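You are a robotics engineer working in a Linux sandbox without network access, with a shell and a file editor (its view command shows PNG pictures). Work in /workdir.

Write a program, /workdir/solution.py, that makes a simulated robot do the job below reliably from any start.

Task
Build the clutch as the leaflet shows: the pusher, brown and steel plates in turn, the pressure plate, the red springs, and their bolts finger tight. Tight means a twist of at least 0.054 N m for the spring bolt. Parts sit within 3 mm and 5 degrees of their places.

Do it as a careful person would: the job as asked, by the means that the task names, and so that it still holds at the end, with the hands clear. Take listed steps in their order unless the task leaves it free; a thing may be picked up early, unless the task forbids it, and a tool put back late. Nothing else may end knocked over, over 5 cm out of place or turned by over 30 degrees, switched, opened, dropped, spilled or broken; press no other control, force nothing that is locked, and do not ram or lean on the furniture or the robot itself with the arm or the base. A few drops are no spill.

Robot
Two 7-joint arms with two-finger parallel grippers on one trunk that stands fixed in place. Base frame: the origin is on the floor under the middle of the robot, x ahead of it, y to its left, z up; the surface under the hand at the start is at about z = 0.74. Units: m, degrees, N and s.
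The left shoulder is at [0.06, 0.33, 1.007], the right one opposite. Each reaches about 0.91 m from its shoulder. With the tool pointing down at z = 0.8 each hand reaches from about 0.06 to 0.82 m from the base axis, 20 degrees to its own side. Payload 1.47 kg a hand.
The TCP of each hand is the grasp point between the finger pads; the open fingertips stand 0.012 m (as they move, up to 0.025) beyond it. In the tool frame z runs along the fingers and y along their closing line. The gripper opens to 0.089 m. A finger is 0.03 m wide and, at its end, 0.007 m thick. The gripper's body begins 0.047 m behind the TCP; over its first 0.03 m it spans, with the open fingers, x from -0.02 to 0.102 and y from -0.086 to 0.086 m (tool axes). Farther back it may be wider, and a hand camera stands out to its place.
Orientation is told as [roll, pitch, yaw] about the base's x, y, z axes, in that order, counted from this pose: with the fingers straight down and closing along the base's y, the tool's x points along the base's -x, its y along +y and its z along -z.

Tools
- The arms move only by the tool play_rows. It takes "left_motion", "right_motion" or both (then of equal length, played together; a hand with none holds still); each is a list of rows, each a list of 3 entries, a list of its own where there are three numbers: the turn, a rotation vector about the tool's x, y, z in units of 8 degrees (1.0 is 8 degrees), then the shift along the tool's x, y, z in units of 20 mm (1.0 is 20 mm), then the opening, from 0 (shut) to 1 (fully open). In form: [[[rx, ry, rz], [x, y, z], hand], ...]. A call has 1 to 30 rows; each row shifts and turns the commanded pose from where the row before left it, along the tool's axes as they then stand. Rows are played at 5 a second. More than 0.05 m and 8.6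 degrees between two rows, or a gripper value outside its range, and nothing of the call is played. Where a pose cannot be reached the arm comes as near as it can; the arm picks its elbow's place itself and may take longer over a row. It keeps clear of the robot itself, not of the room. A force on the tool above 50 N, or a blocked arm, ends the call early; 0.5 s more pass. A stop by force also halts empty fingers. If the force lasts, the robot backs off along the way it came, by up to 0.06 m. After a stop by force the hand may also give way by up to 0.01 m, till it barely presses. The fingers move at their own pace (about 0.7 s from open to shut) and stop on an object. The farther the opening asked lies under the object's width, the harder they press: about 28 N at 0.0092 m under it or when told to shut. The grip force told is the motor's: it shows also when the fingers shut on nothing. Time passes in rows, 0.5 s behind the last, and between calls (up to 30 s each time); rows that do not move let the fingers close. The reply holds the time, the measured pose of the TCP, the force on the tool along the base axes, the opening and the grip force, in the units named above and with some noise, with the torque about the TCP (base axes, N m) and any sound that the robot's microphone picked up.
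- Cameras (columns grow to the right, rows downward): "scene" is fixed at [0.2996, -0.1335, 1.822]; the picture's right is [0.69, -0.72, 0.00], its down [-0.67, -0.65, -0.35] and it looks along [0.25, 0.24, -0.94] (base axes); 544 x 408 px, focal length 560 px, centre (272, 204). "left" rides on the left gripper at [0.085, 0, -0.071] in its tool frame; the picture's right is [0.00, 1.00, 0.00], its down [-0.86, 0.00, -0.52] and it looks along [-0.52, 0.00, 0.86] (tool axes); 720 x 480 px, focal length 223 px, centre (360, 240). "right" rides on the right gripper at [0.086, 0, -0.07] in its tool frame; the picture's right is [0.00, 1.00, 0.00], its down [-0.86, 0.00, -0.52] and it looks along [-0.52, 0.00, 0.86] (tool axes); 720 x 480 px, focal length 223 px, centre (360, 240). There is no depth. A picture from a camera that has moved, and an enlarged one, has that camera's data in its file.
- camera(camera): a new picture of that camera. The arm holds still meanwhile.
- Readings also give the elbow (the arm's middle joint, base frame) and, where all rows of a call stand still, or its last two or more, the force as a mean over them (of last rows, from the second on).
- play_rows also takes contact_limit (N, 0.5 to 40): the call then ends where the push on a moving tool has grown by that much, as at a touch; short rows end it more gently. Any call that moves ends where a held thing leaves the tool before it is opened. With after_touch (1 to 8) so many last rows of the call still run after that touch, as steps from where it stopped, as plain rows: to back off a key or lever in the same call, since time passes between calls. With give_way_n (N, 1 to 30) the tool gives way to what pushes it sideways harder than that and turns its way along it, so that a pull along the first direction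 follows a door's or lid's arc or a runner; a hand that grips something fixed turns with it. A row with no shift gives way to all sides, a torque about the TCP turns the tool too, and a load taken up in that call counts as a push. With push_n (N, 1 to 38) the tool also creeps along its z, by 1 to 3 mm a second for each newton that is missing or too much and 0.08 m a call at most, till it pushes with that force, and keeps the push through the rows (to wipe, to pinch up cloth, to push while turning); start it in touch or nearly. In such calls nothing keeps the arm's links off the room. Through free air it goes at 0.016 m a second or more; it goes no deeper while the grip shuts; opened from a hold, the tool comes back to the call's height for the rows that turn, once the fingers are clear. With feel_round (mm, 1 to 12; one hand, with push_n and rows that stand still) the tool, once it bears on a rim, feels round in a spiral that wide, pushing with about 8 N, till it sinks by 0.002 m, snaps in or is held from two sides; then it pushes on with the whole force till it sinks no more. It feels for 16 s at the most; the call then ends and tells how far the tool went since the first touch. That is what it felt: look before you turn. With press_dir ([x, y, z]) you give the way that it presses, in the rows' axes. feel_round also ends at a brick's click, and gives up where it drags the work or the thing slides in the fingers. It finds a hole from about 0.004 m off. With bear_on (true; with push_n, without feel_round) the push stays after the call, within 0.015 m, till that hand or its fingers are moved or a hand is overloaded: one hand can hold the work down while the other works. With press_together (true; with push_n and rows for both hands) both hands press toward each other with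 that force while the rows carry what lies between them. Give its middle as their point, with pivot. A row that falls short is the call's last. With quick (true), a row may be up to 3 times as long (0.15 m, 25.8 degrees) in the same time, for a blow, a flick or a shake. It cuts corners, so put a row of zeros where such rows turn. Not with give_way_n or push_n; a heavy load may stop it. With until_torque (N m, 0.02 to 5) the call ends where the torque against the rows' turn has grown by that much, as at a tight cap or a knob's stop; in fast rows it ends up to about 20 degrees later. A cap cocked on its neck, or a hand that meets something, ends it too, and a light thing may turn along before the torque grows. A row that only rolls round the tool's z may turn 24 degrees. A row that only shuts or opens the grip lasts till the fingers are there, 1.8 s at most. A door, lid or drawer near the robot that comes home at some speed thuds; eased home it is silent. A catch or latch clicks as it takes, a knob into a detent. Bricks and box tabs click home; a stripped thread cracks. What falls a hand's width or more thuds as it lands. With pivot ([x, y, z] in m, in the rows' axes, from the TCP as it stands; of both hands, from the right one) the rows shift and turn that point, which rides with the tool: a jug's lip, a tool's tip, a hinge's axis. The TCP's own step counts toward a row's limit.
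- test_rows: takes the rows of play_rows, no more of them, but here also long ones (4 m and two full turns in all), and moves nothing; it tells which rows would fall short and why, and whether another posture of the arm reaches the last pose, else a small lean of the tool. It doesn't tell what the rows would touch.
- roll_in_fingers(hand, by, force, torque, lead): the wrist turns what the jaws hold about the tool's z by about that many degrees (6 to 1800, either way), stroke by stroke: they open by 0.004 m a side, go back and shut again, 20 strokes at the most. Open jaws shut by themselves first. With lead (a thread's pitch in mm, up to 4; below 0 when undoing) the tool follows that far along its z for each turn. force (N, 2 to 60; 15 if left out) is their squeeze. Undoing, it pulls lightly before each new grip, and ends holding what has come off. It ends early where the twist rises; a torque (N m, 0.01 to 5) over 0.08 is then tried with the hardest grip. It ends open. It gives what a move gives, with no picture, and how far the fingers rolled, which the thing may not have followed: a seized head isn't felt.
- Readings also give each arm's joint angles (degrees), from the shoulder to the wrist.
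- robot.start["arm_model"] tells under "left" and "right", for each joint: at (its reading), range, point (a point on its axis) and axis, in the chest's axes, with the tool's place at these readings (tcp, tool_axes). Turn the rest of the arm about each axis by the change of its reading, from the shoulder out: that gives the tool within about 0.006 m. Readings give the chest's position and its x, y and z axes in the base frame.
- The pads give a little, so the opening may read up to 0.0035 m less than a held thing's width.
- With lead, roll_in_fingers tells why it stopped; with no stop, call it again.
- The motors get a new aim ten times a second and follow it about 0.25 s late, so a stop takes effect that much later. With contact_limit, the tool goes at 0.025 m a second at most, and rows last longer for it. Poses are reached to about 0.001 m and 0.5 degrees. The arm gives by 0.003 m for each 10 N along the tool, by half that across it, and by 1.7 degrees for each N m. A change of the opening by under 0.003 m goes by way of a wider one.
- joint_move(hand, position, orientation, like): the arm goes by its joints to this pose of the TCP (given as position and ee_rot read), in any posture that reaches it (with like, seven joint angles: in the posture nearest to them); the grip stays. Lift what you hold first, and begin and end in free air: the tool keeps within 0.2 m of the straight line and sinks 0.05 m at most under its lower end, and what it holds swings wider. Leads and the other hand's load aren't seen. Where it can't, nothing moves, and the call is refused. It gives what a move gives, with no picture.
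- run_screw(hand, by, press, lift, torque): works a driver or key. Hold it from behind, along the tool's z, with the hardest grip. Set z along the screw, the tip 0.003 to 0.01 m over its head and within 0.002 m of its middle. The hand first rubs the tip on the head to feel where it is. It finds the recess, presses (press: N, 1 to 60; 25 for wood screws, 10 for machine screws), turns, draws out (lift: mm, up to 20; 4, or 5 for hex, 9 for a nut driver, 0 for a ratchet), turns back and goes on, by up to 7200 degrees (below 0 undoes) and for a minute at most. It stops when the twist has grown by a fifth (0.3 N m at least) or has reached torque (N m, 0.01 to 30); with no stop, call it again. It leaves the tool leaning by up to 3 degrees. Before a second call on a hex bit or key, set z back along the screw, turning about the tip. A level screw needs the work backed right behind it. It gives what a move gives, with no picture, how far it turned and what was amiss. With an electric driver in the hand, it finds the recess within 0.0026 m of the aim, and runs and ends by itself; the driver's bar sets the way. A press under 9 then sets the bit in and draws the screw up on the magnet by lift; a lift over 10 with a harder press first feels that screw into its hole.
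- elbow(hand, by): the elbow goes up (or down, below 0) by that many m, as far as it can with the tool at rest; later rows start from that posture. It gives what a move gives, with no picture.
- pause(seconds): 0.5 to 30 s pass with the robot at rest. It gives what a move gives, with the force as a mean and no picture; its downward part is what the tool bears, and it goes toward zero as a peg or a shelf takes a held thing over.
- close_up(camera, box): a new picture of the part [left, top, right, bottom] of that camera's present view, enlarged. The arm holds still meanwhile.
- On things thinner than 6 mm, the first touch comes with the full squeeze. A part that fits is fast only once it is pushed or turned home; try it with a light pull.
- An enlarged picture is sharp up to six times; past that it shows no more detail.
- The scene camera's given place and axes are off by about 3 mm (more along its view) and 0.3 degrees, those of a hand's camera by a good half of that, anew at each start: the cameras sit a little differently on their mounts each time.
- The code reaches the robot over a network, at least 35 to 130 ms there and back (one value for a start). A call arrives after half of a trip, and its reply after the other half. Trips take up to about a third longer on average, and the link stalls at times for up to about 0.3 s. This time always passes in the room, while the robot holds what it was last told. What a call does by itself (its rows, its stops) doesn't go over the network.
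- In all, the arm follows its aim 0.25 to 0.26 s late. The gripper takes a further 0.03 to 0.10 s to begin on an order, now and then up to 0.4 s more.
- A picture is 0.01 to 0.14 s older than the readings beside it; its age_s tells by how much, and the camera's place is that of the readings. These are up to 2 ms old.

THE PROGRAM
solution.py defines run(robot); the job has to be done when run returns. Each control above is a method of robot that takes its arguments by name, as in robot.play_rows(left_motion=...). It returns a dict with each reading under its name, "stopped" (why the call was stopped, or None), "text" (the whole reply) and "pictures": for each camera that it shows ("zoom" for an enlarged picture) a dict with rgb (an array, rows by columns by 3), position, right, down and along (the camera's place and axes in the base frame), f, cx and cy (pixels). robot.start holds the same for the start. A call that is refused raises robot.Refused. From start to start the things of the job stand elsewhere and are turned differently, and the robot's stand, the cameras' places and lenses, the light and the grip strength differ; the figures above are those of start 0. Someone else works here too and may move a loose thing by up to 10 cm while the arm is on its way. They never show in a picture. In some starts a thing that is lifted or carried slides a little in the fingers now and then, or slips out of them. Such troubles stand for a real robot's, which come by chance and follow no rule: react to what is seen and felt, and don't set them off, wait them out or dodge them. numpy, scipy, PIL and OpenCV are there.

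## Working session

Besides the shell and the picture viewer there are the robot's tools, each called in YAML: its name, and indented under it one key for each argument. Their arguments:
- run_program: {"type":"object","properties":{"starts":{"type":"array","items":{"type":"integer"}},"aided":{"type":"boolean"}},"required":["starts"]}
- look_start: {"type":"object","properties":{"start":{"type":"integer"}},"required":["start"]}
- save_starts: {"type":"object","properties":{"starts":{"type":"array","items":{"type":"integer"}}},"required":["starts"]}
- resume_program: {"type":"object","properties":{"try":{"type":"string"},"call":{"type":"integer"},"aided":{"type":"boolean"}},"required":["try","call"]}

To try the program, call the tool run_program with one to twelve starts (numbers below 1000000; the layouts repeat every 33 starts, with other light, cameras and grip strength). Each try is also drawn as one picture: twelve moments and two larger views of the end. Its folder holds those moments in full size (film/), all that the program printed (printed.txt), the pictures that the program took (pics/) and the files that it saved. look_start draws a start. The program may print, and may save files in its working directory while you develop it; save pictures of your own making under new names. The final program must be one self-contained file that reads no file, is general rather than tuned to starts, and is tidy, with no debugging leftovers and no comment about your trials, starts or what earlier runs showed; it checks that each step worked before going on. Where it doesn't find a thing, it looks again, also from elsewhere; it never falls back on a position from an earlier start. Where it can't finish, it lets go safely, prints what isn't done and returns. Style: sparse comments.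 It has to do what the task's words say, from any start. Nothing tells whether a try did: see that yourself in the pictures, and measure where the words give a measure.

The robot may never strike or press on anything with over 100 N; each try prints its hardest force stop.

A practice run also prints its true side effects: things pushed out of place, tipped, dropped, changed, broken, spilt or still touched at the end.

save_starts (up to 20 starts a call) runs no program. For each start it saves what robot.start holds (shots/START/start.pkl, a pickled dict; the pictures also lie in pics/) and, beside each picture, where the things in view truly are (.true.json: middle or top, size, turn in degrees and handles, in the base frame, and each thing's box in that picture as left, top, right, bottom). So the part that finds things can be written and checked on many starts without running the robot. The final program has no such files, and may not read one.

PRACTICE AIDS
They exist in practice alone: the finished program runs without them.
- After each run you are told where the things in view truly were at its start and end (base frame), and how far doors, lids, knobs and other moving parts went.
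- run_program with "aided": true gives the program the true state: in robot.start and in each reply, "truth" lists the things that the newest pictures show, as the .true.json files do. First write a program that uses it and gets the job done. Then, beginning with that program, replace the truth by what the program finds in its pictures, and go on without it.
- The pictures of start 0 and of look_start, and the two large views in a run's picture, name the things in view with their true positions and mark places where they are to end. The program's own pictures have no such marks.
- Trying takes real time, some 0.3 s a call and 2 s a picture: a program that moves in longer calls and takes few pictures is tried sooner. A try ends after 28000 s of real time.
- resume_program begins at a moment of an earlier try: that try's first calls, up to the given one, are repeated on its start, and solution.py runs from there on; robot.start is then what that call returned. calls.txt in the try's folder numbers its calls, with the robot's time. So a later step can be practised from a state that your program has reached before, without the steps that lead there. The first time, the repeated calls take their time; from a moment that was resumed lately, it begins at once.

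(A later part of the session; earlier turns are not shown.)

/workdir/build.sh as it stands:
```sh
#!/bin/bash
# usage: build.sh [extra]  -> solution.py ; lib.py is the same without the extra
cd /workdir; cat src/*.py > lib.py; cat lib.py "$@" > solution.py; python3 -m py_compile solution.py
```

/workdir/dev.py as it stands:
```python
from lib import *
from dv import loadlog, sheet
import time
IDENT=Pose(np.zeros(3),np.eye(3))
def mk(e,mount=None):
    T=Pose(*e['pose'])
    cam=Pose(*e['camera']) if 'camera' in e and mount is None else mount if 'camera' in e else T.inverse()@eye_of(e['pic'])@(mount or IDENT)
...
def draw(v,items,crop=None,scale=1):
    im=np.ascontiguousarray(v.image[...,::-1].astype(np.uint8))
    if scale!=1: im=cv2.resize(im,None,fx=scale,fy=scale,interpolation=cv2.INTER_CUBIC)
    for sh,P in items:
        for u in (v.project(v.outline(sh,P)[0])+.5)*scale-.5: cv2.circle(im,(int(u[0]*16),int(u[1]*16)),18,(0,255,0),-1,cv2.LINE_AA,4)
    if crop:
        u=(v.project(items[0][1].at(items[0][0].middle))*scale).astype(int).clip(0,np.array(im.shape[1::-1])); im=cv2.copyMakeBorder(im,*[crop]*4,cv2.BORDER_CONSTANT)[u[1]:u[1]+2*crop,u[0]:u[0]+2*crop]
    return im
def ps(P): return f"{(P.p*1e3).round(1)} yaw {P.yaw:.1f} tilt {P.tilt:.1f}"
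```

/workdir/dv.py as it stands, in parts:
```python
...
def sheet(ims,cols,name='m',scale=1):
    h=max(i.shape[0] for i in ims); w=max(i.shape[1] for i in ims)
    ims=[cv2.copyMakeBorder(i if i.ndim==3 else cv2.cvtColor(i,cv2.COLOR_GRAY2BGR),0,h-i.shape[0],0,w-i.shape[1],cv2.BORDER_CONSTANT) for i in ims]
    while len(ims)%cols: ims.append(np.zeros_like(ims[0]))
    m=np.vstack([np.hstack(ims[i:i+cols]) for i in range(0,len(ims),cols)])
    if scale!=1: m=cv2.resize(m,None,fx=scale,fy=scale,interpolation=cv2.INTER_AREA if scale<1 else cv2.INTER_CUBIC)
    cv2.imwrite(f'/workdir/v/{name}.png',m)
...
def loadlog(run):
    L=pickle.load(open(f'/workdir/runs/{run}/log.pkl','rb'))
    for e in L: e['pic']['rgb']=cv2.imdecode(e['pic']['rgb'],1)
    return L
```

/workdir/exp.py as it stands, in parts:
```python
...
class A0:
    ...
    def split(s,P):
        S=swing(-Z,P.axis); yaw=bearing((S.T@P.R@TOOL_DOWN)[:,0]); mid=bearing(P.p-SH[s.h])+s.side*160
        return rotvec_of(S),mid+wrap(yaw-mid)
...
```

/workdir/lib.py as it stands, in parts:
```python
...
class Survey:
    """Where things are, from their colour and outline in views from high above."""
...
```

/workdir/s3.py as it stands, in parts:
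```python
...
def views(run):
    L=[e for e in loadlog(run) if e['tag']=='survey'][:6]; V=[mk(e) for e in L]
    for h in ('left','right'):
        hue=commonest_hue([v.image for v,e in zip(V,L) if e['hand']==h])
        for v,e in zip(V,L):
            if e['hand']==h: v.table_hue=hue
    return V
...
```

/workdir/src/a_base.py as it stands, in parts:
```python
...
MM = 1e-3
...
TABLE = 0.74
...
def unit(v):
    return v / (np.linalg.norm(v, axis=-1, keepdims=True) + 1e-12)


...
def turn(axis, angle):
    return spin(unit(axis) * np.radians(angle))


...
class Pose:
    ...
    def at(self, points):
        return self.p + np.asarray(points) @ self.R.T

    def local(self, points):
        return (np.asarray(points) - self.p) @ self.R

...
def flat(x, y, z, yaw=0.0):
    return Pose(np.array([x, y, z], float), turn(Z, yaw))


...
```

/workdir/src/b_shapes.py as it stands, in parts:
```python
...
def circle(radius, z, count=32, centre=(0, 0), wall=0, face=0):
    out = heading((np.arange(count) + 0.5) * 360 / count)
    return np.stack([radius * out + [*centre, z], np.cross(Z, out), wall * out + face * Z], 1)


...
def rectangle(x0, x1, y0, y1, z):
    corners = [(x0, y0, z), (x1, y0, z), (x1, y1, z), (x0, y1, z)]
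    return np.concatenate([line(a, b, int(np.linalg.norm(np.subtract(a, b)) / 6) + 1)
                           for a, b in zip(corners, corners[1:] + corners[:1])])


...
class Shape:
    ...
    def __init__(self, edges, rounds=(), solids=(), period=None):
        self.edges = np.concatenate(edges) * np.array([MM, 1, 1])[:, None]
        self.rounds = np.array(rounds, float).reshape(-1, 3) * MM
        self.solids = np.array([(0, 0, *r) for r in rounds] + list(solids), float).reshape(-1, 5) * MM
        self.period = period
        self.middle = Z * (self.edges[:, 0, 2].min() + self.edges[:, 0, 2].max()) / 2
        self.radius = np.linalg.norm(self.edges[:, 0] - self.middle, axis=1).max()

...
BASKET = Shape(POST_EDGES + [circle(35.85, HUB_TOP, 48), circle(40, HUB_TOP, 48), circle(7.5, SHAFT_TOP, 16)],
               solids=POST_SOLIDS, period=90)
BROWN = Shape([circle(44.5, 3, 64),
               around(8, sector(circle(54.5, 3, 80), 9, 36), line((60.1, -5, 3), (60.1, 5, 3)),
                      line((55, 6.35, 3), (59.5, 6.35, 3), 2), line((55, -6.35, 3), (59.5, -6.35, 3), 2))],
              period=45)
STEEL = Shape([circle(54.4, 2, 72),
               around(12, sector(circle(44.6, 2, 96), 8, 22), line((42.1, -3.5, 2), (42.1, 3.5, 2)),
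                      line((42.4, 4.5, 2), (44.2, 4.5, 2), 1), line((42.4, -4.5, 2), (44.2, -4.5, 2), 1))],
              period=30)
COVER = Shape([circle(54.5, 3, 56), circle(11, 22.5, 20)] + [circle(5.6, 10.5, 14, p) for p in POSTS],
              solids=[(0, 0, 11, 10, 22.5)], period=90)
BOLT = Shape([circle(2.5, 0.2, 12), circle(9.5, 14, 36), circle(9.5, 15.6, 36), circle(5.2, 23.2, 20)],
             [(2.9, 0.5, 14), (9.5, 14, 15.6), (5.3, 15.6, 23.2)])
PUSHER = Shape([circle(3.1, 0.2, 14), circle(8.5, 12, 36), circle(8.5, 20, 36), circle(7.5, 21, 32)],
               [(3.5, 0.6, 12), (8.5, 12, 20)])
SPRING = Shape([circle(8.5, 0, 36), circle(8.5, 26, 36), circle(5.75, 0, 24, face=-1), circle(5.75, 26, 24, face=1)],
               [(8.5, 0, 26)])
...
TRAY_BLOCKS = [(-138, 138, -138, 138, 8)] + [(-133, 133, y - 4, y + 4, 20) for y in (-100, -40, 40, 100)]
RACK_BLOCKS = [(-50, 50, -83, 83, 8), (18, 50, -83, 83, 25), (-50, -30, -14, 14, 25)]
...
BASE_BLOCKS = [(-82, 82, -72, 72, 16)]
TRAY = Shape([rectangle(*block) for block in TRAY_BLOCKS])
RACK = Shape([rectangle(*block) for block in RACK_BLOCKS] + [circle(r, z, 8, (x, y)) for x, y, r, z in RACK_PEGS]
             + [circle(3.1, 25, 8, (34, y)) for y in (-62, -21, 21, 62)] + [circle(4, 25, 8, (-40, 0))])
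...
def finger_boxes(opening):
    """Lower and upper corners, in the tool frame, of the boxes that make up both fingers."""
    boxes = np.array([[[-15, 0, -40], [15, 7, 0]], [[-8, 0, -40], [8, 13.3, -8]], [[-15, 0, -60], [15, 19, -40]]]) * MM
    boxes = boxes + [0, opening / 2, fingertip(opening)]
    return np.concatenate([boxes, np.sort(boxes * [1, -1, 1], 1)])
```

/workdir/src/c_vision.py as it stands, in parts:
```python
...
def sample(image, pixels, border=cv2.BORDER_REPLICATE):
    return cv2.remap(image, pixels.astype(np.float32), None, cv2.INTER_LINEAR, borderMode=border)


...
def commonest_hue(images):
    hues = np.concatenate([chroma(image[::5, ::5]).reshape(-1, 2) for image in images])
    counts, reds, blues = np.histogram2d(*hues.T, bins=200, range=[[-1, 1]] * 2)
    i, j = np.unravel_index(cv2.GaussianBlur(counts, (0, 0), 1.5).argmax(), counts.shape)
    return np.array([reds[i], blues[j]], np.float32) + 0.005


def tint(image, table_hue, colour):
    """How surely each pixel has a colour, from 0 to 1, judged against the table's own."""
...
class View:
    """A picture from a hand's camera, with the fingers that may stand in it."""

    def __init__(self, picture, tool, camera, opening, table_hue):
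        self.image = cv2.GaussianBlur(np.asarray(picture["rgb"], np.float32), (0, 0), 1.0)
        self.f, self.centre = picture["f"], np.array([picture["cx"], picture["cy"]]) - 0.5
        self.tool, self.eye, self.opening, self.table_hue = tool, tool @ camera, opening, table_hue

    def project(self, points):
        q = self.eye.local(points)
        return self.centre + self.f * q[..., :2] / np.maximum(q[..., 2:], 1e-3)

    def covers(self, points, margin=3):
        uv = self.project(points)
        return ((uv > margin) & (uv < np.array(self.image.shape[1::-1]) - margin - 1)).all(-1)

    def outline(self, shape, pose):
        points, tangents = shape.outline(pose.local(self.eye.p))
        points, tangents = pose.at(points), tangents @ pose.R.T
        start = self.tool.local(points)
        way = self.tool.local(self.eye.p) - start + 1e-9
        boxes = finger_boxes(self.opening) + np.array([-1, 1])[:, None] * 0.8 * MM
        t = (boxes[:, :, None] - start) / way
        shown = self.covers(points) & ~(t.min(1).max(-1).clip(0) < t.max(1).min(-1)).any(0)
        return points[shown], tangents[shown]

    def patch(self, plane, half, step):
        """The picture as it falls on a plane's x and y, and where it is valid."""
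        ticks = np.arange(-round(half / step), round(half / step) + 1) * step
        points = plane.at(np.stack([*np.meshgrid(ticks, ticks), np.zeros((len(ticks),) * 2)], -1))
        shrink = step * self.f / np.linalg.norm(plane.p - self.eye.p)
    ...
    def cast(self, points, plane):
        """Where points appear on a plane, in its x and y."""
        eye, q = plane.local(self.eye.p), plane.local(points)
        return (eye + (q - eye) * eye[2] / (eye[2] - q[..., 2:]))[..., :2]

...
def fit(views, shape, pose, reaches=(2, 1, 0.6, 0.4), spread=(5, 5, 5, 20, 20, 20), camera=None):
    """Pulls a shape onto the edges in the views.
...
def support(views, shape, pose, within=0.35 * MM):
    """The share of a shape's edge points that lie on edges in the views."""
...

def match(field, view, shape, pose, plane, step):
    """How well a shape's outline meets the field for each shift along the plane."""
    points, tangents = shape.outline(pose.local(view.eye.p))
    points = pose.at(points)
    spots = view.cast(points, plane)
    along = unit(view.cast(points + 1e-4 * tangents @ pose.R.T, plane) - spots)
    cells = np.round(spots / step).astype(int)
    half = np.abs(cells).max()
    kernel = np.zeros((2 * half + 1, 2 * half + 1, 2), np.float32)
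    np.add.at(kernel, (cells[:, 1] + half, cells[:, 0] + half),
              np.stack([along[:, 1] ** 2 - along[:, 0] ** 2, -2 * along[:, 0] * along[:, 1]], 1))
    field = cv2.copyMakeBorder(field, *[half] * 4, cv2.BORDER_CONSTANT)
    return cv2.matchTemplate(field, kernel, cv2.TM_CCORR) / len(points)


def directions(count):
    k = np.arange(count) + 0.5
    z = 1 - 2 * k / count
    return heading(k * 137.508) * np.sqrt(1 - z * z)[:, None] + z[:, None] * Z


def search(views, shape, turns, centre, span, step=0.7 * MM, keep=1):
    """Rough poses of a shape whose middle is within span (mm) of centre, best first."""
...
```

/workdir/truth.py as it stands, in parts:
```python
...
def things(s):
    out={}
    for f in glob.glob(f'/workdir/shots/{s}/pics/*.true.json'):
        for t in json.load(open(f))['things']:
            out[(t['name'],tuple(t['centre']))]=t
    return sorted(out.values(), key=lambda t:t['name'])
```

```bash
cd /workdir && cat xh.py exp10.py s3.py && sed -n 1,200p exp6.py && cat truth.py | head -40; ls; du -sh runs; df -h . | tail -1
```

```text
import pickle,time,os
LOG=[]
def instrument(robot,A,latest):
    class R:
        def __getattr__(s,n):
            if n!='close_up': return getattr(robot,n)
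            def cu(**k):
                r=robot.close_up(**k); p=dict(r['pictures']['zoom']); p['rgb']=cv2.imencode('.png',p['rgb'])[1]; a=A[k['camera']]
                T=a.pose; latest['truth']=r.get('truth')
                LOG.append(dict(tag=latest.get('tag'),hand=a.name,pic=p,pose=(T.p,T.R),opening=a.width,camera=(a.camera.p,a.camera.R),truth=r.get('truth'))); return r
            return cu
    for a in A.values(): a.robot=R()
def ps(P): return f"{(P.p*1e3).round(1)} yaw {P.yaw:.1f} tilt {P.tilt:.1f}"
PARK={'left':Pose(np.array([.36,.42,1.08]),pointing_down(170)),'right':Pose(np.array([.36,-.38,1.08]),pointing_down(-170))}
def calib(a,B):
    c=B.at([0,0,.073]); out=a.outward(c); V=[]
    for dy,pt,lean in ((160,(.086,0,.20),0),(160,(.05,.06,.11),0),(160,(.05,-.06,.11),0),(160,(0,0,.11),30),(250,(.04,0,.11),0),(70,(.04,0,.11),0),(70,(.11,0,.12),0)):
        R=pointing_down(out+a.side*dy)@turn(Y,lean); a.move(Pose(c-R@pt,R)); V.append(a.look(c,.05))
    B,a.camera=fit(V,BASKET,B,(4,3,2,1.2,.7,.5),(5,5,.1,.01,.01,5),a.camera)
    print(a.name,ps(B),(a.camera.p*1e3).round(1),round(support(V,BASKET,B),2)); return B
def up(a,z=TRAVEL_HEIGHT):
    P=a.pose
    if P.p[2]<z: a.move(P.shifted(Z*(z-P.p[2])))
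def goto(a,T,z=TRAVEL_HEIGHT):
    P=a.pose; a.move(P.shifted(Z*max(0,z-P.p[2])),T.shifted(Z*max(0,z-T.p[2])),T)
def small(a,c,shape):
    out=a.outward(c); V=[]
    for lean in (0,10,20,30):
        R=pointing_down(out+180)@turn(Y,lean); P=[Pose(c-R@s,R) for s in ((.055,.08,.14),(.12,0,.14),(.055,-.08,.14))]
        if all(a.can_reach(q) for q in P): break
    for q in P: goto(a,q.shifted(Z*max(0,.885-q.p[2])),.885); V.append(a.look(c,.025))
    res=[fit(V,shape,P,(1.2,.8,.5,.3)) for P in search(V,shape,directions(200),c,np.array([.006]*3))]
    P=max(res,key=lambda P:support(V,shape,P)); print('part',ps(P),round(support(V,shape,P),2)); return P
def setup(robot):
    latest=dict(robot.start); A={h:Arm(robot,h,latest) for h in ('left','right')}; instrument(robot,A,latest)
    T=robot.start['truth']
    for h in A: A[h].move(PARK[h])
    t=[t for t in T if t['name']=='clutch basket'][0]
    return latest,A,T,flat(*t['centre'][:2],TABLE,t['yaw'])
def near_yaw(a,p,yaw,period):
    nat=a.outward(p)+180-a.side*20; return nat+wrap(yaw-nat,period)
def st(a,s=''): print('  ',s,'tcp',(a.pose.p*1e3).round(1),'tip',round((a.pose.p[2]-fingertip(a.width))*1e3,1),'w',round(a.width*1e3,1),'F',a.force)
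def dump(): pickle.dump(LOG,open('log.pkl','wb'))
def run(robot):
    try: go(robot)
    finally: dump()
def jm(a,T):
    rot=Rotation.from_matrix(T.R@TOOL_DOWN).as_euler('xyz',degrees=True)
    a.call('joint_move',hand=a.name,position=T.p.tolist(),orientation=rot.tolist(),like=[-a.side*a.outward(T.p),-30,0,125,0,85,a.side*a.posture(T)[1]])
def go(robot):
    latest=dict(robot.start); A={h:Arm(robot,h,latest) for h in ('left','right')}; instrument(robot,A,latest)
    for h,a in A.items(): jm(a,PARK[h])
    latest['tag']='survey'
    for h,spots in (('left',((.45,.36),(.70,.36),(.70,.08))),('right',((.70,-.2),(.45,-.2),(.45,.08)))):
        a=A[h]; R=pointing_down(180)@turn(Y,10)
        for x,y in spots:
            a.move(Pose(np.array([x,y,1.19])-R@a.camera.p,R)); a.robot.close_up(camera=h,box=[180,0,540,240])
        a.move(PARK[h])
from dev import *
import sys
from truth import things
def views(run):
    L=[e for e in loadlog(run) if e['tag']=='survey'][:6]; V=[mk(e) for e in L]
    for h in ('left','right'):
        hue=commonest_hue([v.image for v,e in zip(V,L) if e['hand']==h])
        for v,e in zip(V,L):
            if e['hand']==h: v.table_hue=hue
    return V
def sh(l): return ' '.join(f"({P.p[0]*1e3:.0f},{P.p[1]*1e3:.0f},{P.p[2]*1e3:.0f},{P.yaw:.0f}|{np.round(np.array(P.score,float),2)})" for P in l)
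if __name__=='__main__':
  for s in sys.argv[1:]:
    V=views(s); t=time.time(); S=Survey(V); print(s,round(time.time()-t,1))
    print(' fix',sh(S.leaflets),sh(S.basket),'T',sh(S.trays),'R',sh(S.rack))
    T=things(int(s.split('start')[1])%33)
    for shape,name in ((COVER,'pressure'),(BROWN,'friction'),(STEEL,'steel'),(SPRING,'clutch spring'),(BOLT,'x')):
        P=[l.pose for l in S.loose if shape in l.shapes]; C=[np.array(t['centre']) for t in T if t['name'].startswith(name) or (name=='x' and t['name'] in('spring bolt','clutch pusher'))]
        out=[]
        for p in P:
            d=min(C,key=lambda c:np.linalg.norm(c-p.p))-p.p
            out.append(f"{np.hypot(*d[:2])*1e3:.0f}/{d[2]*1e3:.0f}|{p.score:.2f}" if np.linalg.norm(d)<.02 else f"?({p.p[0]*1e3:.0f},{p.p[1]*1e3:.0f},{p.p[2]*1e3:.0f})|{p.score:.2f}")
        if shape in (SPRING,BOLT) or len(P)!=len(C) or any('?' in o for o in out): print('  ',name,len(P),*out)
def basket(a,B):
    v=a.look(B.at([0,0,.073]),.062); B=fit([v],BASKET,B,(2,1.5,1,.5),(3,3,.05,.01,.01,3)); print('   basket',ps(B),round(support([v],BASKET,B),2)); return B,v
def resume(robot,f):
    cams,Bp,BR,start=pickle.load(open(f,'rb'))
    latest=dict(start); latest.update(robot.start)
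    class R0:
        def __getattr__(s,n): return start if n=='start' else getattr(robot,n)
    A={h:Arm(R0(),h,latest) for h in ('left','right')}; instrument(robot,A,latest)
    for h in A: A[h].camera=Pose(*cams[h])
    return latest,A,start['truth'],Pose(Bp,BR)
def go(robot):
    latest,A,T,B=resume(robot,'/workdir/state5_470.pkl')
    z=.0435+.009; A['left'].move(PARK['left'])
    for i,(sh,c,yaw,rail,a) in enumerate([(STEEL,(.504,-.086),-81,2.5,A['right']),(STEEL,(.644,-.08),-76,2.5,A['right']),(STEEL,(.51,-.226),-92,2.5,A['right']),(BROWN,(.421,.454),-69,21,A['left']),(COVER,(.65,-.22),-78,2.5,A['right'])]):
        c=np.array([*c,.761]); R=pointing_down(a.outward(c)+180-a.side*20); V=[]; latest['tag']='tray%d'%i
        for pt in ((.086,0,.13),(.0,0,.12)): goto(a,Pose(c-R@pt,R)); V.append(a.look(c,.066))
        P=flat(c[0],c[1],.76,yaw); P=fit(V,sh,P,(2,1.5,1,.5),(3,3,1,.5,.5,3)); print(i,ps(P),round(support(V,sh,P),2))
        if sh is COVER:
            yaw=near_yaw(a,P.p,P.yaw+45,90); G=Pose(P.at([0,0,.015+.0253]),pointing_down(yaw)); w=.022
        else:
            d=6.5 if sh is BROWN else 3
            ang=rail+np.clip(wrap(P.yaw-rail,sh.period),-d,d); r,w=(.05105,.0183) if sh is BROWN else (.0478,.0134); print('  psi',wrap(P.yaw-ang,sh.period))
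            G=Pose(P.p+heading(ang+180)*r+Z*(.0253-.0022),pointing_down(near_yaw(a,P.p,ang+90,180)))
        a.opening=w+.007; goto(a,G.shifted(Z*.02),.88); ok=a.slide(G.shifted(Z*.02),G,7*MM,4); st(a,f'at grasp {ok}'); a.grip(0); st(a,'gripped')
        g=a.pose.inverse()@P; up(a,.89)
        yaw=near_yaw(a,B.p,B.yaw+(45 if sh is COVER else 0),90); R=pointing_down(yaw); seat=(Pose(B.p,R)@g).yaw; seat+=wrap(B.yaw-seat,sh.period)
        def target(B,g,z): return flat(B.p[0],B.p[1],z,seat+wrap(B.yaw-seat,sh.period))@g.inverse()
        H=target(B,g,.852); goto(a,H,.89); latest['tag']='hover%d'%i; B,v=basket(a,B); v=a.look((a.pose@g).p,.066)
        Q=fit([v],sh,a.pose@g,(2,1.5,1,.5),(3,3,3,3,3,3)); g2=a.pose.inverse()@Q; print('   in hand',ps(g.inverse()@g2),round(support([v],sh,Q),2))
        H=target(B,g2,.852); E=target(B,g2,.8135); E=E.shifted(Z*((.8375 if sh is COVER else .811)+.0253-E.p[2]-(0.008 if sh is COVER else 0))); a.move(H); a.settle(H,.0008)
        ok=a.slide(H,E,6*MM,4); a.settle(E,.0004,4); st(a,f'down {ok} {((a.pose.p-E.p)*1e3).round(1)}'); latest['tag']='down%d'%i; a.look(B.at([0,0,.073]),.066)
        a.grip(w+.004); st(a,str(latest['text'][-60:]) if 'thud' in latest['text'] else ''); a.slide(E,H,15*MM,10)
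        R=a.pose.R; c=B.at([0,0,.05]); latest['tag']='check%d'%i
        goto(a,Pose(c-R@[.086,0,.12],R),.88); V=[a.look(c,.066)]
        Q=flat(B.p[0],B.p[1],TABLE+z,(E@g2).yaw); Q=fit(V,sh,Q,(1.5,1,.5),(1,1,3,1,1,2)); print('   seat',ps(Q),round(support(V,sh,Q),2),'expected',z); z+=.003 if sh is BROWN else .002
        print('   truth',[(t['name'][:5],t['centre'][2],t['tilt']) for t in latest['truth'] if 'plate' in t['name'] and np.hypot(*(t['centre']-B.p)[:2])<.05][-8:])
        if i>1: a.move(PARK[a.name])
    a=A['left']
    for sh,c,k in ((SPRING,(.582,.091,.753),0),(BOLT,(.590,.127,.752),0)):
        latest['tag']='small'; P=small(a,np.array(c),sh); P=flat(*P.at(sh.middle)[:2],TABLE)
        yaw=near_yaw(a,P.p,90,180); w,h=(.017,.018) if sh is SPRING else (.0115,.0166)
        if sh is BOLT:
            V=[a.look(np.array(c),.025)]; P=best_roll(V,HEX_BOLT,P); P=fit(V,HEX_BOLT,P,(.6,.4),(.3,.3,.1,.01,.01,10)); yaw=P.yaw+90+wrap(yaw-P.yaw-90,60); print(ps(P))
        G=Pose(P.at([0,0,h+.0253]),pointing_down(yaw))
        a.opening=w+.008; goto(a,G.shifted(Z*.02),.88); ok=a.slide(G.shifted(Z*.02),G,7*MM,4); st(a,f'at grasp {ok}'); a.grip(0); st(a,'gripped')
        g=a.pose.inverse()@P; up(a,.89); R=pointing_down(near_yaw(a,B.p,B.yaw+45,90))
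        def target(B,g,z):
            p=B.at([*(np.array(POSTS[k])*MM),0]); p[2]=z; return Pose(p,R@g.R)@g.inverse()
        H=target(B,g,.85); goto(a,H,.89); latest['tag']='hover'; B,v=basket(a,B); v=a.look((a.pose@g).at(sh.middle),.03)
        Q=fit([v],sh,a.pose@g,(2,1.5,1,.5),(3,3,1,3,3,.01)); g2=a.pose.inverse()@Q; print('   in hand',ps(g.inverse()@g2),round(support([v],sh,Q),2))
        g2=Pose(g2.p*[1,0,1],g.R)
        H=target(B,g2,.845); a.move(H); a.settle(H,.0004); E=target(B,g2,.8215 if sh is SPRING else .825)
        ok=a.slide(H,E,4*MM,4); st(a,f'down {ok} part {ps(a.pose@g2)}'); latest['tag']='down'; a.look(B.at([0,0,.09]),.045)
        if sh is BOLT:
            for j in range(5):
                r=a.call('roll_in_fingers',hand=a.name,by=1800,lead=1.0,torque=.1,force=15); print(r['text'][:r['text'].find('t:')][:500],{k:v for k,v in r.items() if not k.startswith(('left_','right_','chest','text','truth','pictures'))}); st(a)
                a.opening=a.width; latest['tag']='roll'; a.look(B.at([0,0,.09]),.045)
                if r['stopped']: break
        else: a.grip(w+.005)
        a.move(a.pose.shifted(Z*.03)); c=B.at([0,0,.08]); goto(a,Pose(c-R@[.03,0,.1],R),.88); a.look(c,.06)
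        print('   truth',[(t['name'],t['centre'],t['tilt']) for t in latest['truth'] if 'spring' in t['name'] and np.hypot(*(t['centre']-B.p)[:2])<.05][-8:])
    a.move(PARK[a.name])
import json,glob
def things(s):
    out={}
    for f in glob.glob(f'/workdir/shots/{s}/pics/*.true.json'):
        for t in json.load(open(f))['things']:
            out[(t['name'],tuple(t['centre']))]=t
    return sorted(out.values(), key=lambda t:t['name'])
__pycache__
build.sh
cal015.pkl
dev.py
dv.py
exp.py
exp1.py
exp10.py
exp2.py
exp3.py
exp4.py
exp5.py
exp6.py
exp7.py
exp8.py
exp9.py
fit0.py
lib.py
lib0.py
m1.py
m2.py
m3.py
m4.py
m5.py
m6.py
mounts.pkl
pics
runs
s1.py
s2.py
s3.py
s4.py
shots
small.pkl
solution.py
src
start0
state5_470.pkl
t1.py
t10.py
t2.py
t3.py
t4.py
t5.py
t6.py
t7.py
t8.py
t9.py
truth.py
v
x1.pkl
xh.py
781M	runs
/dev/vda        252G  2.3G   79G   3% /
```

View /workdir/start0/pics/000_scene.png

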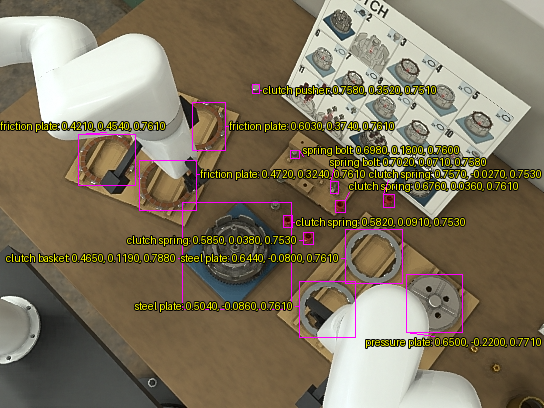

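```bash
cd /workdir && cat dev.py dv.py | head -70; python3 - <<'E'
from truth import things
import numpy as np
print([t for t in things(0) if 'bolt' in t['name']][0])
for s in range(33):
    T=things(s); o=[]
    for t in T:
        n={'spring bolt':'B','clutch spring':'S','clutch pusher':'P'}.get(t['name'])
        if n and (n=='P' or abs(t.get('tilt',0))>3): o.append(f"{n}({t['centre'][0]*1e3:.0f},{t['centre'][1]*1e3:.0f},{t['centre'][2]*1e3-740:.0f})T{t.get('tilt',0):.0f}")
    b=[t for t in T if t['name']=='clutch basket'][0]
    print(s,f"bk({b['centre'][0]*1e3:.0f},{b['centre'][1]*1e3:.0f})",*o, sum(t['name']=='spring bolt' for t in T),sum(t['name']=='clutch spring' for t in T))
E
```

```text
from lib import *
from dv import loadlog, sheet
import time
IDENT=Pose(np.zeros(3),np.eye(3))
def mk(e,mount=None):
    T=Pose(*e['pose'])
    cam=Pose(*e['camera']) if 'camera' in e and mount is None else mount if 'camera' in e else T.inverse()@eye_of(e['pic'])@(mount or IDENT)
    return View(e['pic'],T,cam,e.get('opening',.089),e.get('hue',np.array([.23,-.35],np.float32)))
def draw(v,items,crop=None,scale=1):
    im=np.ascontiguousarray(v.image[...,::-1].astype(np.uint8))
    if scale!=1: im=cv2.resize(im,None,fx=scale,fy=scale,interpolation=cv2.INTER_CUBIC)
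    for sh,P in items:
        for u in (v.project(v.outline(sh,P)[0])+.5)*scale-.5: cv2.circle(im,(int(u[0]*16),int(u[1]*16)),18,(0,255,0),-1,cv2.LINE_AA,4)
    if crop:
        u=(v.project(items[0][1].at(items[0][0].middle))*scale).astype(int).clip(0,np.array(im.shape[1::-1])); im=cv2.copyMakeBorder(im,*[crop]*4,cv2.BORDER_CONSTANT)[u[1]:u[1]+2*crop,u[0]:u[0]+2*crop]
    return im
def ps(P): return f"{(P.p*1e3).round(1)} yaw {P.yaw:.1f} tilt {P.tilt:.1f}"
import pickle, numpy as np, cv2
def load(run): return {e['tag']:e for e in pickle.load(open(f'/workdir/runs/{run}/log.pkl','rb'))}
def bgr(p): return np.ascontiguousarray(p['rgb'][...,::-1])
def sheet(ims,cols,name='m',scale=1):
    h=max(i.shape[0] for i in ims); w=max(i.shape[1] for i in ims)
    ims=[cv2.copyMakeBorder(i if i.ndim==3 else cv2.cvtColor(i,cv2.COLOR_GRAY2BGR),0,h-i.shape[0],0,w-i.shape[1],cv2.BORDER_CONSTANT) for i in ims]
    while len(ims)%cols: ims.append(np.zeros_like(ims[0]))
    m=np.vstack([np.hstack(ims[i:i+cols]) for i in range(0,len(ims),cols)])
    if scale!=1: m=cv2.resize(m,None,fx=scale,fy=scale,interpolation=cv2.INTER_AREA if scale<1 else cv2.INTER_CUBIC)
    cv2.imwrite(f'/workdir/v/{name}.png',m)
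def proj(p,X):
    d=np.asarray(X,float)-p['position']; z=d@p['along']
    return np.stack([p['cx']+p['f']*(d@p['right'])/z,p['cy']+p['f']*(d@p['down'])/z],-1)
def ortho(p,c,half,res):
    g=np.arange(-half,half,res)+res/2
    X=np.stack([c[0]-g[:,None]+0*g[None],c[1]-g[None]+0*g[:,None],np.full((len(g),len(g)),c[2])],-1)
    uv=(proj(p,X)-0.5).astype(np.float32)
    return cv2.remap(bgr(p),uv[...,0],uv[...,1],cv2.INTER_CUBIC)
def loadlog(run):
    L=pickle.load(open(f'/workdir/runs/{run}/log.pkl','rb'))
    for e in L: e['pic']['rgb']=cv2.imdecode(e['pic']['rgb'],1)
    return L
{'name': 'spring bolt', 'centre': [0.702, 0.071, 0.758], 'size': [0.019, 0.019, 0.024], 'yaw': -115.0, 'tilt': 119, 'foot_top_z': [0.741, 0.775], 'box': [277, 287, 286, 299]}
0 bk(465,119) P(758,352,11)T0 B(702,71,18)T119 2 4
1 bk(517,53) P(759,12,11)T0 S(612,19,8)T90 B(693,162,12)T180 2 4
2 bk(485,114) P(757,-152,11)T0 B(587,37,10)T119 2 4
3 bk(471,16) P(591,-72,11)T0 B(598,-10,12)T180 2 4
4 bk(528,60) P(642,60,25)T0 S(616,128,8)T90 2 4
5 bk(528,60) P(626,121,11)T0 B(770,65,12)T180 2 4
6 bk(416,12) P(759,-217,11)T0 S(627,92,8)T90 S(628,-5,8)T90 B(671,34,24)T4 2 4
7 bk(536,101) P(755,-182,11)T0 S(686,4,12)T70 B(641,216,10)T119 2 4
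8 bk(528,10) P(678,93,18)T0 2 4
9 bk(562,94) P(709,202,11)T0 2 4
10 bk(549,43) P(684,165,18)T0 B(745,164,24)T5 2 4
11 bk(503,50) P(664,92,18)T0 S(609,-24,8)T90 2 4
12 bk(490,69) P(626,35,11)T0 S(621,-35,8)T90 2 4
13 bk(507,12) P(684,-69,18)T0 S(617,-27,8)T90 B(735,88,24)T5 2 4
14 bk(528,60) P(761,353,11)T0 S(615,85,13)T64 B(678,79,20)T23 2 4
15 bk(528,110) P(680,139,18)T0 B(697,92,24)T4 2 4
16 bk(487,13) P(758,-86,11)T0 2 4
17 bk(535,66) P(757,-69,11)T0 2 4
18 bk(528,60) P(432,-25,11)T0 2 4
19 bk(578,10) P(807,-17,11)T0 B(723,-45,20)T23 2 4
20 bk(508,10) P(428,-175,11)T0 S(621,-78,8)T90 2 4
21 bk(520,-68) P(768,-62,10)T180 2 4
22 bk(483,105) P(751,79,11)T0 2 4
23 bk(534,66) P(758,218,11)T0 2 4
24 bk(528,60) P(429,-131,11)T0 2 4
25 bk(528,60) P(756,-126,11)T0 B(631,127,11)T31 2 4
26 bk(528,-40) P(425,-124,11)T0 2 4
27 bk(464,44) P(672,126,18)T0 S(604,108,8)T90 S(613,-36,8)T90 S(628,167,8)T90 B(774,58,10)T119 2 4
28 bk(514,55) P(596,48,10)T180 2 4
29 bk(582,121) P(686,41,18)T0 2 4
30 bk(578,10) P(692,10,24)T0 S(662,-29,14)T59 2 4
31 bk(528,60) P(755,96,7)T66 2 4
32 bk(444,55) P(659,-17,18)T0 2 4
```

```bash
cd /workdir && ls runs/025_start15 runs/025_start15/pics | head -30; python3 - <<'E'
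from s3 import *
for s in ['025_start15','025_start8','025_start12','010_start14','025_start6']:
    V=views(s)
    class S2(Survey):
        def fixture(self, shape, colour, block, flips, least, count=1, apart=()):
            r=Survey.fixture(self,shape,colour,block,flips,0 if shape is RACK else least,3 if shape is RACK else count,apart)
            if shape is RACK: print(s,sh(r)); self.R=r; raise StopIteration
            return r
    S=S2.__new__(S2)
    try: S.__init__(V)
    except StopIteration: pass
    if s=='025_start15':
        ims=[]
        for v in V:
            v2=v; ims.append(draw(v,[(RACK,P) for P in S.R[:1]]))
        sheet(ims,3,scale=.7)
E
```

```text
runs/025_start15:
calls.txt
film
film.png
log.pkl
pics
printed.txt
solution.py

runs/025_start15/pics:
000_left.json
000_left.png
000_right.json
000_right.png
000_scene.json
000_scene.png
005_zoom.json
005_zoom.png
007_zoom.json
007_zoom.png
010_zoom.json
010_zoom.png
014_zoom.json
014_zoom.png
016_zoom.json
016_zoom.png
019_zoom.json
019_zoom.png
025_start15 (844,-447,740,100|[0.57 0.19]) (702,147,740,93|[0.49 0.17]) (516,-403,740,156|[0.41 0.12])
025_start8 (364,661,740,-90|[0.74 0.18]) (615,661,740,90|[0.64 0.21]) (716,661,740,-90|[0.51 0.2 ])
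025_start12 (682,59,740,-2|[0.49 0.37]) (835,-487,740,90|[0.49 0.33]) (365,686,740,-121|[0.34 0.11])
010_start14 (683,97,740,90|[0.54 0.2 ]) (518,-436,740,0|[0.43 0.09])
025_start6 (380,664,740,-90|[0.71 0.2 ]) (617,664,740,90|[0.62 0.23]) (696,47,740,2|[0.51 0.6 ])
```

View /workdir/v/m.png

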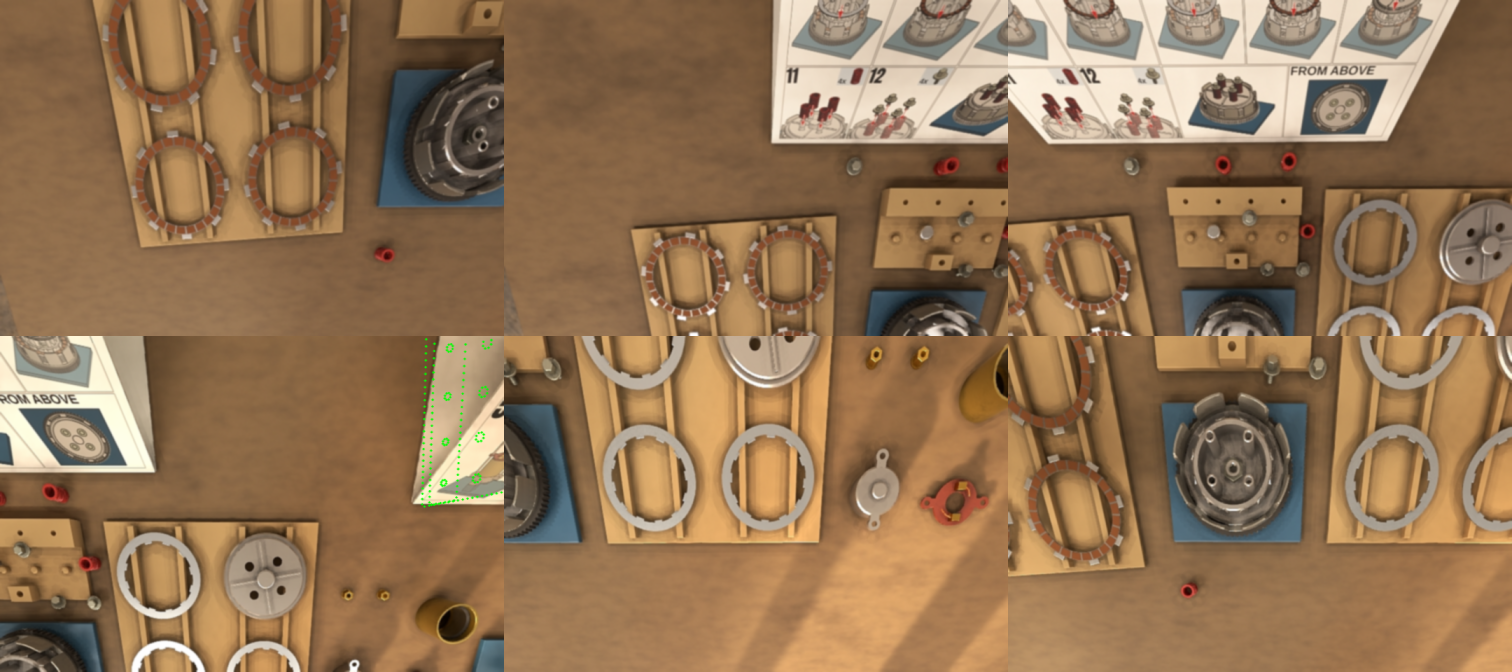

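```bash
cd /workdir && python3 - <<'E'
import re
s=open('src/c_vision.py').read()
old=s[s.index('def match('):s.index('def directions(')]
new='''def correlate(field, spots, along, step):
    """How well edge points with these tangents meet the field, summed, for each shift."""
    cells = np.round(spots / step).astype(int)
    half = np.abs(cells).max()
    kernel = np.zeros((2 * half + 1, 2 * half + 1, 2), np.float32)
    np.add.at(kernel, (cells[:, 1] + half, cells[:, 0] + half),
              np.stack([along[:, 1] ** 2 - along[:, 0] ** 2, -2 * along[:, 0] * along[:, 1]], 1))
    return cv2.matchTemplate(cv2.copyMakeBorder(field, *[half] * 4, cv2.BORDER_CONSTANT), kernel, cv2.TM_CCORR)


def match(field, view, shape, pose, plane, step):
    """How well a shape's outline meets the field for each shift along the plane."""
    points, tangents = shape.outline(pose.local(view.eye.p))
    points = pose.at(points)
    spots = view.cast(points, plane)
    along = unit(view.cast(points + 1e-4 * tangents @ pose.R.T, plane) - spots)
    return correlate(field, spots, along, step) / len(points)


'''
s=s.replace(old,new)
s=s.replace('''    def __init__(self, picture, tool, camera, opening, table_hue):
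''','''    def __init__(self, picture, camera, hands, table_hue):
''').replace('''        self.tool, self.eye, self.opening, self.table_hue = tool, tool @ camera, opening, table_hue
''','''        self.hands, self.table_hue = hands, table_hue
        self.tool = hands[0][0]
        self.eye = self.tool @ camera
''').replace('''    """A picture from a hand's camera, with the fingers that may stand in it."""''','''    """A picture from the first of the hands (pose, opening) whose fingers may stand in it."""''')
old=s[s.index('        start = self.tool.local(points)'):s.index('        return points[shown], tangents[shown]\n\n    def patch')]
new='''        shown = self.covers(points)
        for tool, opening in self.hands:
            start = tool.local(points)
            boxes = finger_boxes(opening) + np.array([-1, 1])[:, None] * 0.8 * MM
            t = (boxes[:, :, None] - start) / (tool.local(self.eye.p) - start + 1e-9)
            shown &= ~(t.min(1).max(-1).clip(0) < t.max(1).min(-1).clip(None, 1)).any(0)
'''
s=s.replace(old,new)
open('src/c_vision.py','w').write(s)
E
cat > src/e_survey.py <<'E'


# ---------------------------------------------------------------- survey of the table
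# A stencil gives the distance in mm from a thing's outline, below zero inside it.

def ring_stencil(x, y):
    return np.abs(np.hypot(x, y) - 49.5) - 5


def disc_stencil(radius):
    return lambda x, y: np.hypot(x, y) - radius


def block_stencil(x0, x1, y0, y1, *_):
    return lambda x, y: np.maximum(np.maximum(x0 - x, x - x1), np.maximum(y0 - y, y - y1))


def leaflet_stencil(x, y):
    return np.where(x < 20, block_stencil(0, 99, -210, 210)(x, y), 99)


@dataclass(eq=False)
class Loose:
    """A part on the table: the shapes it may have, and about where its middle is."""
    shapes: list
    place: np.ndarray
    seen: Pose = None


class Survey:
    """Where things are, from their colour and outline in views from high above."""
    STEP = 2 * MM
    XS, YS = np.arange(0.27, 0.97, STEP), np.arange(-0.52, 0.70, STEP)

    def __init__(self, views, crown):
        self.views = views
        self.weights = [np.ones(view.image.shape[:2], np.float32) for view in views]
        self.leaflets = self.by_colour("cold", leaflet_stencil, 220, [0], range(-30, 31, 3), 0.6)
        for pose in self.leaflets:
            self.blank(pose, [(x, y, z) for x, z in ((-4, 0), (150, 270), (250, 0)) for y in (-225, 225)])
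        self.basket = self.find_basket(crown)
        self.trays = self.by_edges(TRAY, np.arange(0, 180, 1.5), 2)
        self.loose = []
        for shape, colour, stencil in ((COVER, "metal", disc_stencil(54.5)), (BROWN, "brown", ring_stencil),
                                       (STEEL, "metal", ring_stencil)):
            for pose in self.by_colour(colour, stencil, 56, [3, 13, 23], least=0.7 if shape is COVER else 0.3):
                self.loose.append(Loose([shape], pose.p))
                self.blank(pose, np.r_[circle(63, -3)[:, 0], circle(63, 3)[:, 0]])
        self.racks = self.by_edges(RACK, range(0, 360, 3), 1)
        heights = np.full((len(self.YS), len(self.XS)), 15.0)
        for poses, block, height in ((self.trays, TRAY_BLOCKS[0], 22), (self.racks, RACK_BLOCKS[0], 27)):
            for pose in poses:
                heights[block_stencil(*block)(*(pose.local(self.grid(0)) / MM).T[:2]).T < 0] = height
        for shapes, colour in (([SPRING], "red"), ([BOLT, PUSHER], "metal")):
            poses = self.by_colour(colour, disc_stencil(8), 20, [heights], least=0.3, rim=(9, 16), strict=1.6)
            self.loose += [Loose(shapes, pose.p) for pose in poses]
        self.views = self.weights = None

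    def grid(self, height):
        return np.stack(np.broadcast_arrays(self.XS, self.YS[:, None], TABLE + height * MM), -1)

    def mosaic(self, layers, height, after=np.atleast_3d):
        """The mean of one layer per view as they fall on a level."""
        total = count = 0
        points = self.grid(height)
        for view, layer, weight in zip(self.views, layers, self.weights):
            pixels = view.project(points)
            share = sample(weight, pixels, cv2.BORDER_CONSTANT)[..., None]
            total, count = total + share * after(sample(layer, pixels)), count + share
        return total / np.maximum(count, 0.5)

    def peaks(self, trials, least, apart):
        """Poses at the best scores of (scores, height, yaw), at least `apart` mm from each other."""
        best, heights, yaws = np.zeros((3, len(self.YS), len(self.XS)), np.float32)
        for scores, height, yaw in trials:
            better = scores > best
            for kept, new in ((best, scores), (heights, height), (yaws, yaw)):
                np.copyto(kept, new, where=better)
        found = []
        while best.max() > least:
            i, j = np.unravel_index(best.argmax(), best.shape)
            found.append(flat(self.XS[j], self.YS[i], TABLE + heights[i, j] * MM, yaws[i, j]))
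            found[-1].score = best.max()
            cv2.circle(best, (int(j), int(i)), int(apart * MM / self.STEP), 0, -1)
        return found

    def by_colour(self, colour, stencil, size, heights, yaws=(0,), least=0.4, rim=(1, 10), strict=1.0):
        """Poses at which a stencil of that radius holds the colour and its rim does not, best first."""
        masks = [tint(view.image, view.table_hue, colour) for view in self.views]
        ticks = np.arange(-((size + rim[1]) // 2), (size + rim[1]) // 2 + 1) * 2.0
        grid = np.stack(np.broadcast_arrays(ticks, ticks[:, None], 0), -1)

        def trials():
            for height in heights:
                mosaic = self.mosaic(masks, height)
                for yaw in yaws:
                    distance = stencil(*np.moveaxis(grid @ turn(Z, yaw), -1, 0)[:2])
                    inside, outside = distance < 0, (distance > rim[0]) & (distance < rim[1])
                    kernel = np.float32(inside / inside.sum() - strict * outside / outside.sum())
                    yield cv2.filter2D(mosaic, -1, kernel, borderType=cv2.BORDER_CONSTANT), height, yaw
        return self.peaks(trials(), least, size)

    def by_edges(self, shape, yaws, count):
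        """Poses of things on the table whose flat tops meet the edges in the views."""
        points, tangents = shape.edges[:, 0], shape.edges[:, 1]
        levels = [(self.mosaic([view.image for view in self.views], z / MM, edge_field), points[:, 2] == z)
                  for z in np.unique(points[:, 2])]

        def trials():
            for yaw in yaws:
                R = turn(Z, yaw).T[:, :2]
                scores = sum(correlate(field, points[on] @ R, tangents[on] @ R, self.STEP) for field, on in levels)
                yield scores / len(points), 0, yaw
        return [self.refined(shape, pose) for pose in self.peaks(trials(), 0.1, shape.radius / MM)[:count]]

    def refined(self, shape, pose):
        views = [view for view in self.views if view.covers(pose.p, -50)]
        r = fit(views, shape, pose, (3, 2, 1.3), (5, 5, 0.01, 0.01, 0.01, 3))
        r.score = pose.score, support(views, shape, r, 1.2 * MM)
        return r

    def find_basket(self, crown):
        for rough in self.by_colour("cold", block_stencil(*BASE_BLOCKS[0]), 112, [16], range(0, 180, 5), 0.3)[:3]:
            views = [view for view in self.views if view.covers(rough.p, -50)]
            turns = [turn(Z, rough.yaw + off) for off in (-4, -2, 0, 2, 4)]
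            pose = search(views, crown, turns, np.r_[rough.p[:2], TABLE] + crown.middle, (18, 18, 0), 1.2 * MM)[0]
            pose.score = rough.score
            pose = self.refined(crown, pose)
            if support(views, crown, pose, 1.2 * MM) > 0.3:
                self.blank(pose, np.r_[rectangle(-85, 85, -75, 75, 14)[:, 0], circle(63, 72)[:, 0], [Z * 122]])
                return pose
        return None

    def blank(self, pose, points):
        """Leaves what lies within the hull of a thing's points (mm) out of later searches."""
        for view, weight in zip(self.views, self.weights):
            corners = view.project(pose.at(np.array(points) * MM)).clip(-1e4, 1e4)
            cv2.fillConvexPoly(weight, cv2.convexHull(corners.astype(np.int32)), 0)
E
sed -i 's/self.loose.append(Loose(\[shape\], pose.p))/self.loose.append(Loose([shape], pose.p, pose))/; s/Loose(shapes, pose.p) for pose/Loose(shapes, pose.p, pose) for pose/' src/e_survey.py
sed -i "s/return View(e\['pic'\],T,cam,e.get('opening',.089),/return View(e['pic'],cam,e.get('hands',[(T,e.get('opening',.089))]),/" dev.py
cat > s3.py <<'E'
from dev import *
import sys
from truth import things
def views(run):
    L=[e for e in loadlog(run) if e['tag']=='survey'][:6]; V=[mk(e) for e in L]
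    for h in ('left','right'):
        hue=commonest_hue([v.image for v,e in zip(V,L) if e['hand']==h])
        for v,e in zip(V,L):
            if e['hand']==h: v.table_hue=hue
    return V
def sh(l): return ' '.join(f"({P.p[0]*1e3:.0f},{P.p[1]*1e3:.0f},{P.yaw:.0f}|{'/'.join('%.0f'%(100*x) for x in np.atleast_1d(P.score))})" for P in l)
if __name__=='__main__':
  for s in sys.argv[1:]:
    V=views(s); t=time.time(); S=Survey(V,BASKET); print(s,round(time.time()-t,1),'T',sh(S.trays),'R',sh(S.racks))
    T=things(int(s.split('start')[1])%33); line=''
    for shape,name in ((COVER,'pressure'),(BROWN,'friction'),(STEEL,'steel'),(SPRING,'clutch spring'),(BOLT,'x')):
        P=[l.seen for l in S.loose if shape in l.shapes]; C=[np.array(t['centre']) for t in T if t['name'].startswith(name) or (name=='x' and t['name'] in('spring bolt','clutch pusher'))]
        out=[]
        for p in P:
            d=min(C,key=lambda c:np.linalg.norm(c-p.p))-p.p
            out.append(f"{np.hypot(*d[:2])*1e3:.0f}|{p.score*100:.0f}" if np.linalg.norm(d)<.02 else f"?{p.p[0]*1e3:.0f},{p.p[1]*1e3:.0f}|{p.score*100:.0f}")
        if shape in (SPRING,BOLT) or len(P)!=len(C) or any('?' in o for o in out): line+=f'  {name[-6:]}: '+' '.join(out)
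    print(line)
E
./build.sh; python3 s3.py 025_start{6,15,16,24,29,8,7,12} 010_start{0,14,21,31}
```

```text
025_start6 29.1 T (555,310,2|53/70) (591,-243,0|45/60) R (696,46,1|47/61)
  spring: 1|90 3|90 2|81 1|74  x: 1|100 ?756,230|100 ?424,-126|100 4|99 1|95 ?764,-498|83 ?904,618|71 ?784,-494|59 ?348,692|51 ?286,692|50 ?320,614|48 ?540,692|48 ?542,-450|45 ?476,-450|45 ?298,616|42 ?884,620|41 ?416,618|40 ?682,618|36 ?804,-492|36 ?292,646|35 ?506,664|35 ?518,618|34 ?384,692|33 ?692,680|31 ?718,618|31
025_start15 31.2 T (554,382,4|53/62) (597,-145,-0|45/56) R (683,111,0|47/52)
  spring: 0|96 2|94 3|92 4|88  x: 2|100 1|99 ?632,20|95 2|95 ?630,70|82 ?772,-498|51 ?546,-350|45 ?762,-402|42 ?906,-402|40 ?480,-350|38 ?908,-458|33 ?618,-498|33
025_start16 30.2 T (576,298,2|48/48) (619,-257,177|45/72) R (683,8,-0|44/41)
  spring: 3|94 2|92 3|90 2|86  x: 1|100 3|100 ?626,-20|97 1|94 ?690,-80|87 ?762,-500|84 ?904,620|74 ?782,-498|62 ?538,692|58 ?384,690|53 ?442,676|52 ?476,-454|52 ?724,620|50 ?786,628|50 ?680,622|48 ?542,-454|48 ?884,624|47 ?690,684|42 ?522,622|41 ?350,692|40 ?802,-496|40 ?824,644|38 ?326,650|38 ?566,622|38 ?416,622|36 ?506,664|33 ?290,692|33 ?638,692|31 ?754,656|31 ?322,616|30 ?864,626|30 ?356,666|30
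025_start24 29.8 T (513,357,10|51/78) (594,-196,0|47/68) R (682,59,0|46/51)
  spring: 1|98 4|95 1|89 1|88  x: 2|100 2|100 ?716,-2|100 3|99 ?624,122|97 ?506,664|69 ?764,664|65 ?902,-452|64 ?484,668|59 ?744,666|53 ?478,-402|48 ?540,692|48 ?760,-500|47 ?544,-402|47 ?718,670|44 ?760,-450|41 ?286,668|36 ?388,692|33 ?292,692|33
025_start29 34.5 T (519,396,167|52/62) (621,-151,175|45/68) R (730,109,0|44/45)
  spring: 4|97 1|92 2|84 2|84  x: 3|100 3|100 ?806,58|99 1|94 ?736,144|76 ?808,-490|48 ?594,-350|48 ?904,-402|42 ?808,-402|41 ?528,-350|36 ?904,-462|34
025_start8 34.1 T (562,298,2|52/72) (571,-259,4|45/70) R (681,8,-0|48/60)
  spring: 2|100 1|97 2|93 3|89  x: ?756,-56|100 ?750,90|97 4|95 3|91 4|83 ?762,-502|82 ?906,614|66 ?784,-498|61 ?298,614|50 ?288,692|48 ?322,612|47 ?804,-496|44 ?538,692|43 ?476,-454|42 ?540,-454|41 ?348,692|35
025_start7 33.9 T (548,371,-0|48/43) (553,-148,-0|41/42) R (682,114,0|44/45)
  spring: 1|99 1|96 1|96 2|89  x: ?764,348|100 1|100 4|89 2|59 ?770,28|54 ?544,-350|51 ?614,-494|50 ?758,-506|47 ?476,-350|45 ?904,-400|42 ?758,-400|40 ?904,-462|34
025_start12 39.9 T (524,324,2|52/54) (568,-205,5|45/55) R (682,59,-2|43/37)
  spring: 1|96 0|85 1|79 2|76  x: 2|98 2|98 2|96 ?716,-2|96 ?656,88|86 ?506,664|69 ?486,666|64 ?764,666|63 ?902,-454|55 ?542,-400|47 ?758,-502|46 ?540,692|46 ?744,668|45 ?758,-448|41 ?476,-400|40 ?784,664|39 ?288,692|37 ?288,668|35 ?720,670|35 ?498,-376|31
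010_start0 35.1 T (509,416,21|54/67) (581,-153,2|43/75) R (697,124,6|39/49)
  spring: 6|95 3|80 4|78 2|78  x: 6|100 4|100 ?588,136|95 ?636,170|83 ?614,-498|54 ?762,-452|51 ?476,-350|45 ?546,-348|45 ?852,-406|44 ?488,-450|42 ?762,-398|41 ?520,-450|37 ?544,56|36
010_start14 30.1 T (594,318,-0|57/81) (619,-190,3|46/70) R (683,63,-0|50/59)
  spring: 4|96 4|96 3|94 4|84  x: 1|100 3|100 ?754,34|99 ?642,-14|92 4|89 ?766,-446|88 ?486,670|84 ?276,668|75 ?488,-496|50 ?520,-496|49 ?544,-398|47 ?476,-398|46 ?786,-442|46 ?506,666|37
010_start21 29.8 T (593,215,0|54/58) (570,-304,177|46/69) R (680,-54,1|52/69)
  spring: 1|89 1|88 2|81 1|81  x: ?754,-338|100 4|100 ?752,34|100 1|100 1|100 ?732,562|59 ?542,-504|56 ?478,666|48 ?480,-508|46 ?282,658|44 ?300,566|42 ?688,570|40 ?436,600|34
010_start31 31.7 T (594,313,0|56/76) (587,-205,0|46/60) R (682,69,-7|40/30)
  spring: 4|91 2|86 2|80 2|77  x: ?750,-116|100 3|97 2|85 4|85 ?764,-450|82 ?486,662|80 ?276,662|66 ?784,-444|56 ?770,24|54 ?540,-400|49 ?484,-502|44 ?506,660|44 ?472,-400|41 ?518,-500|39 ?300,658|32
```

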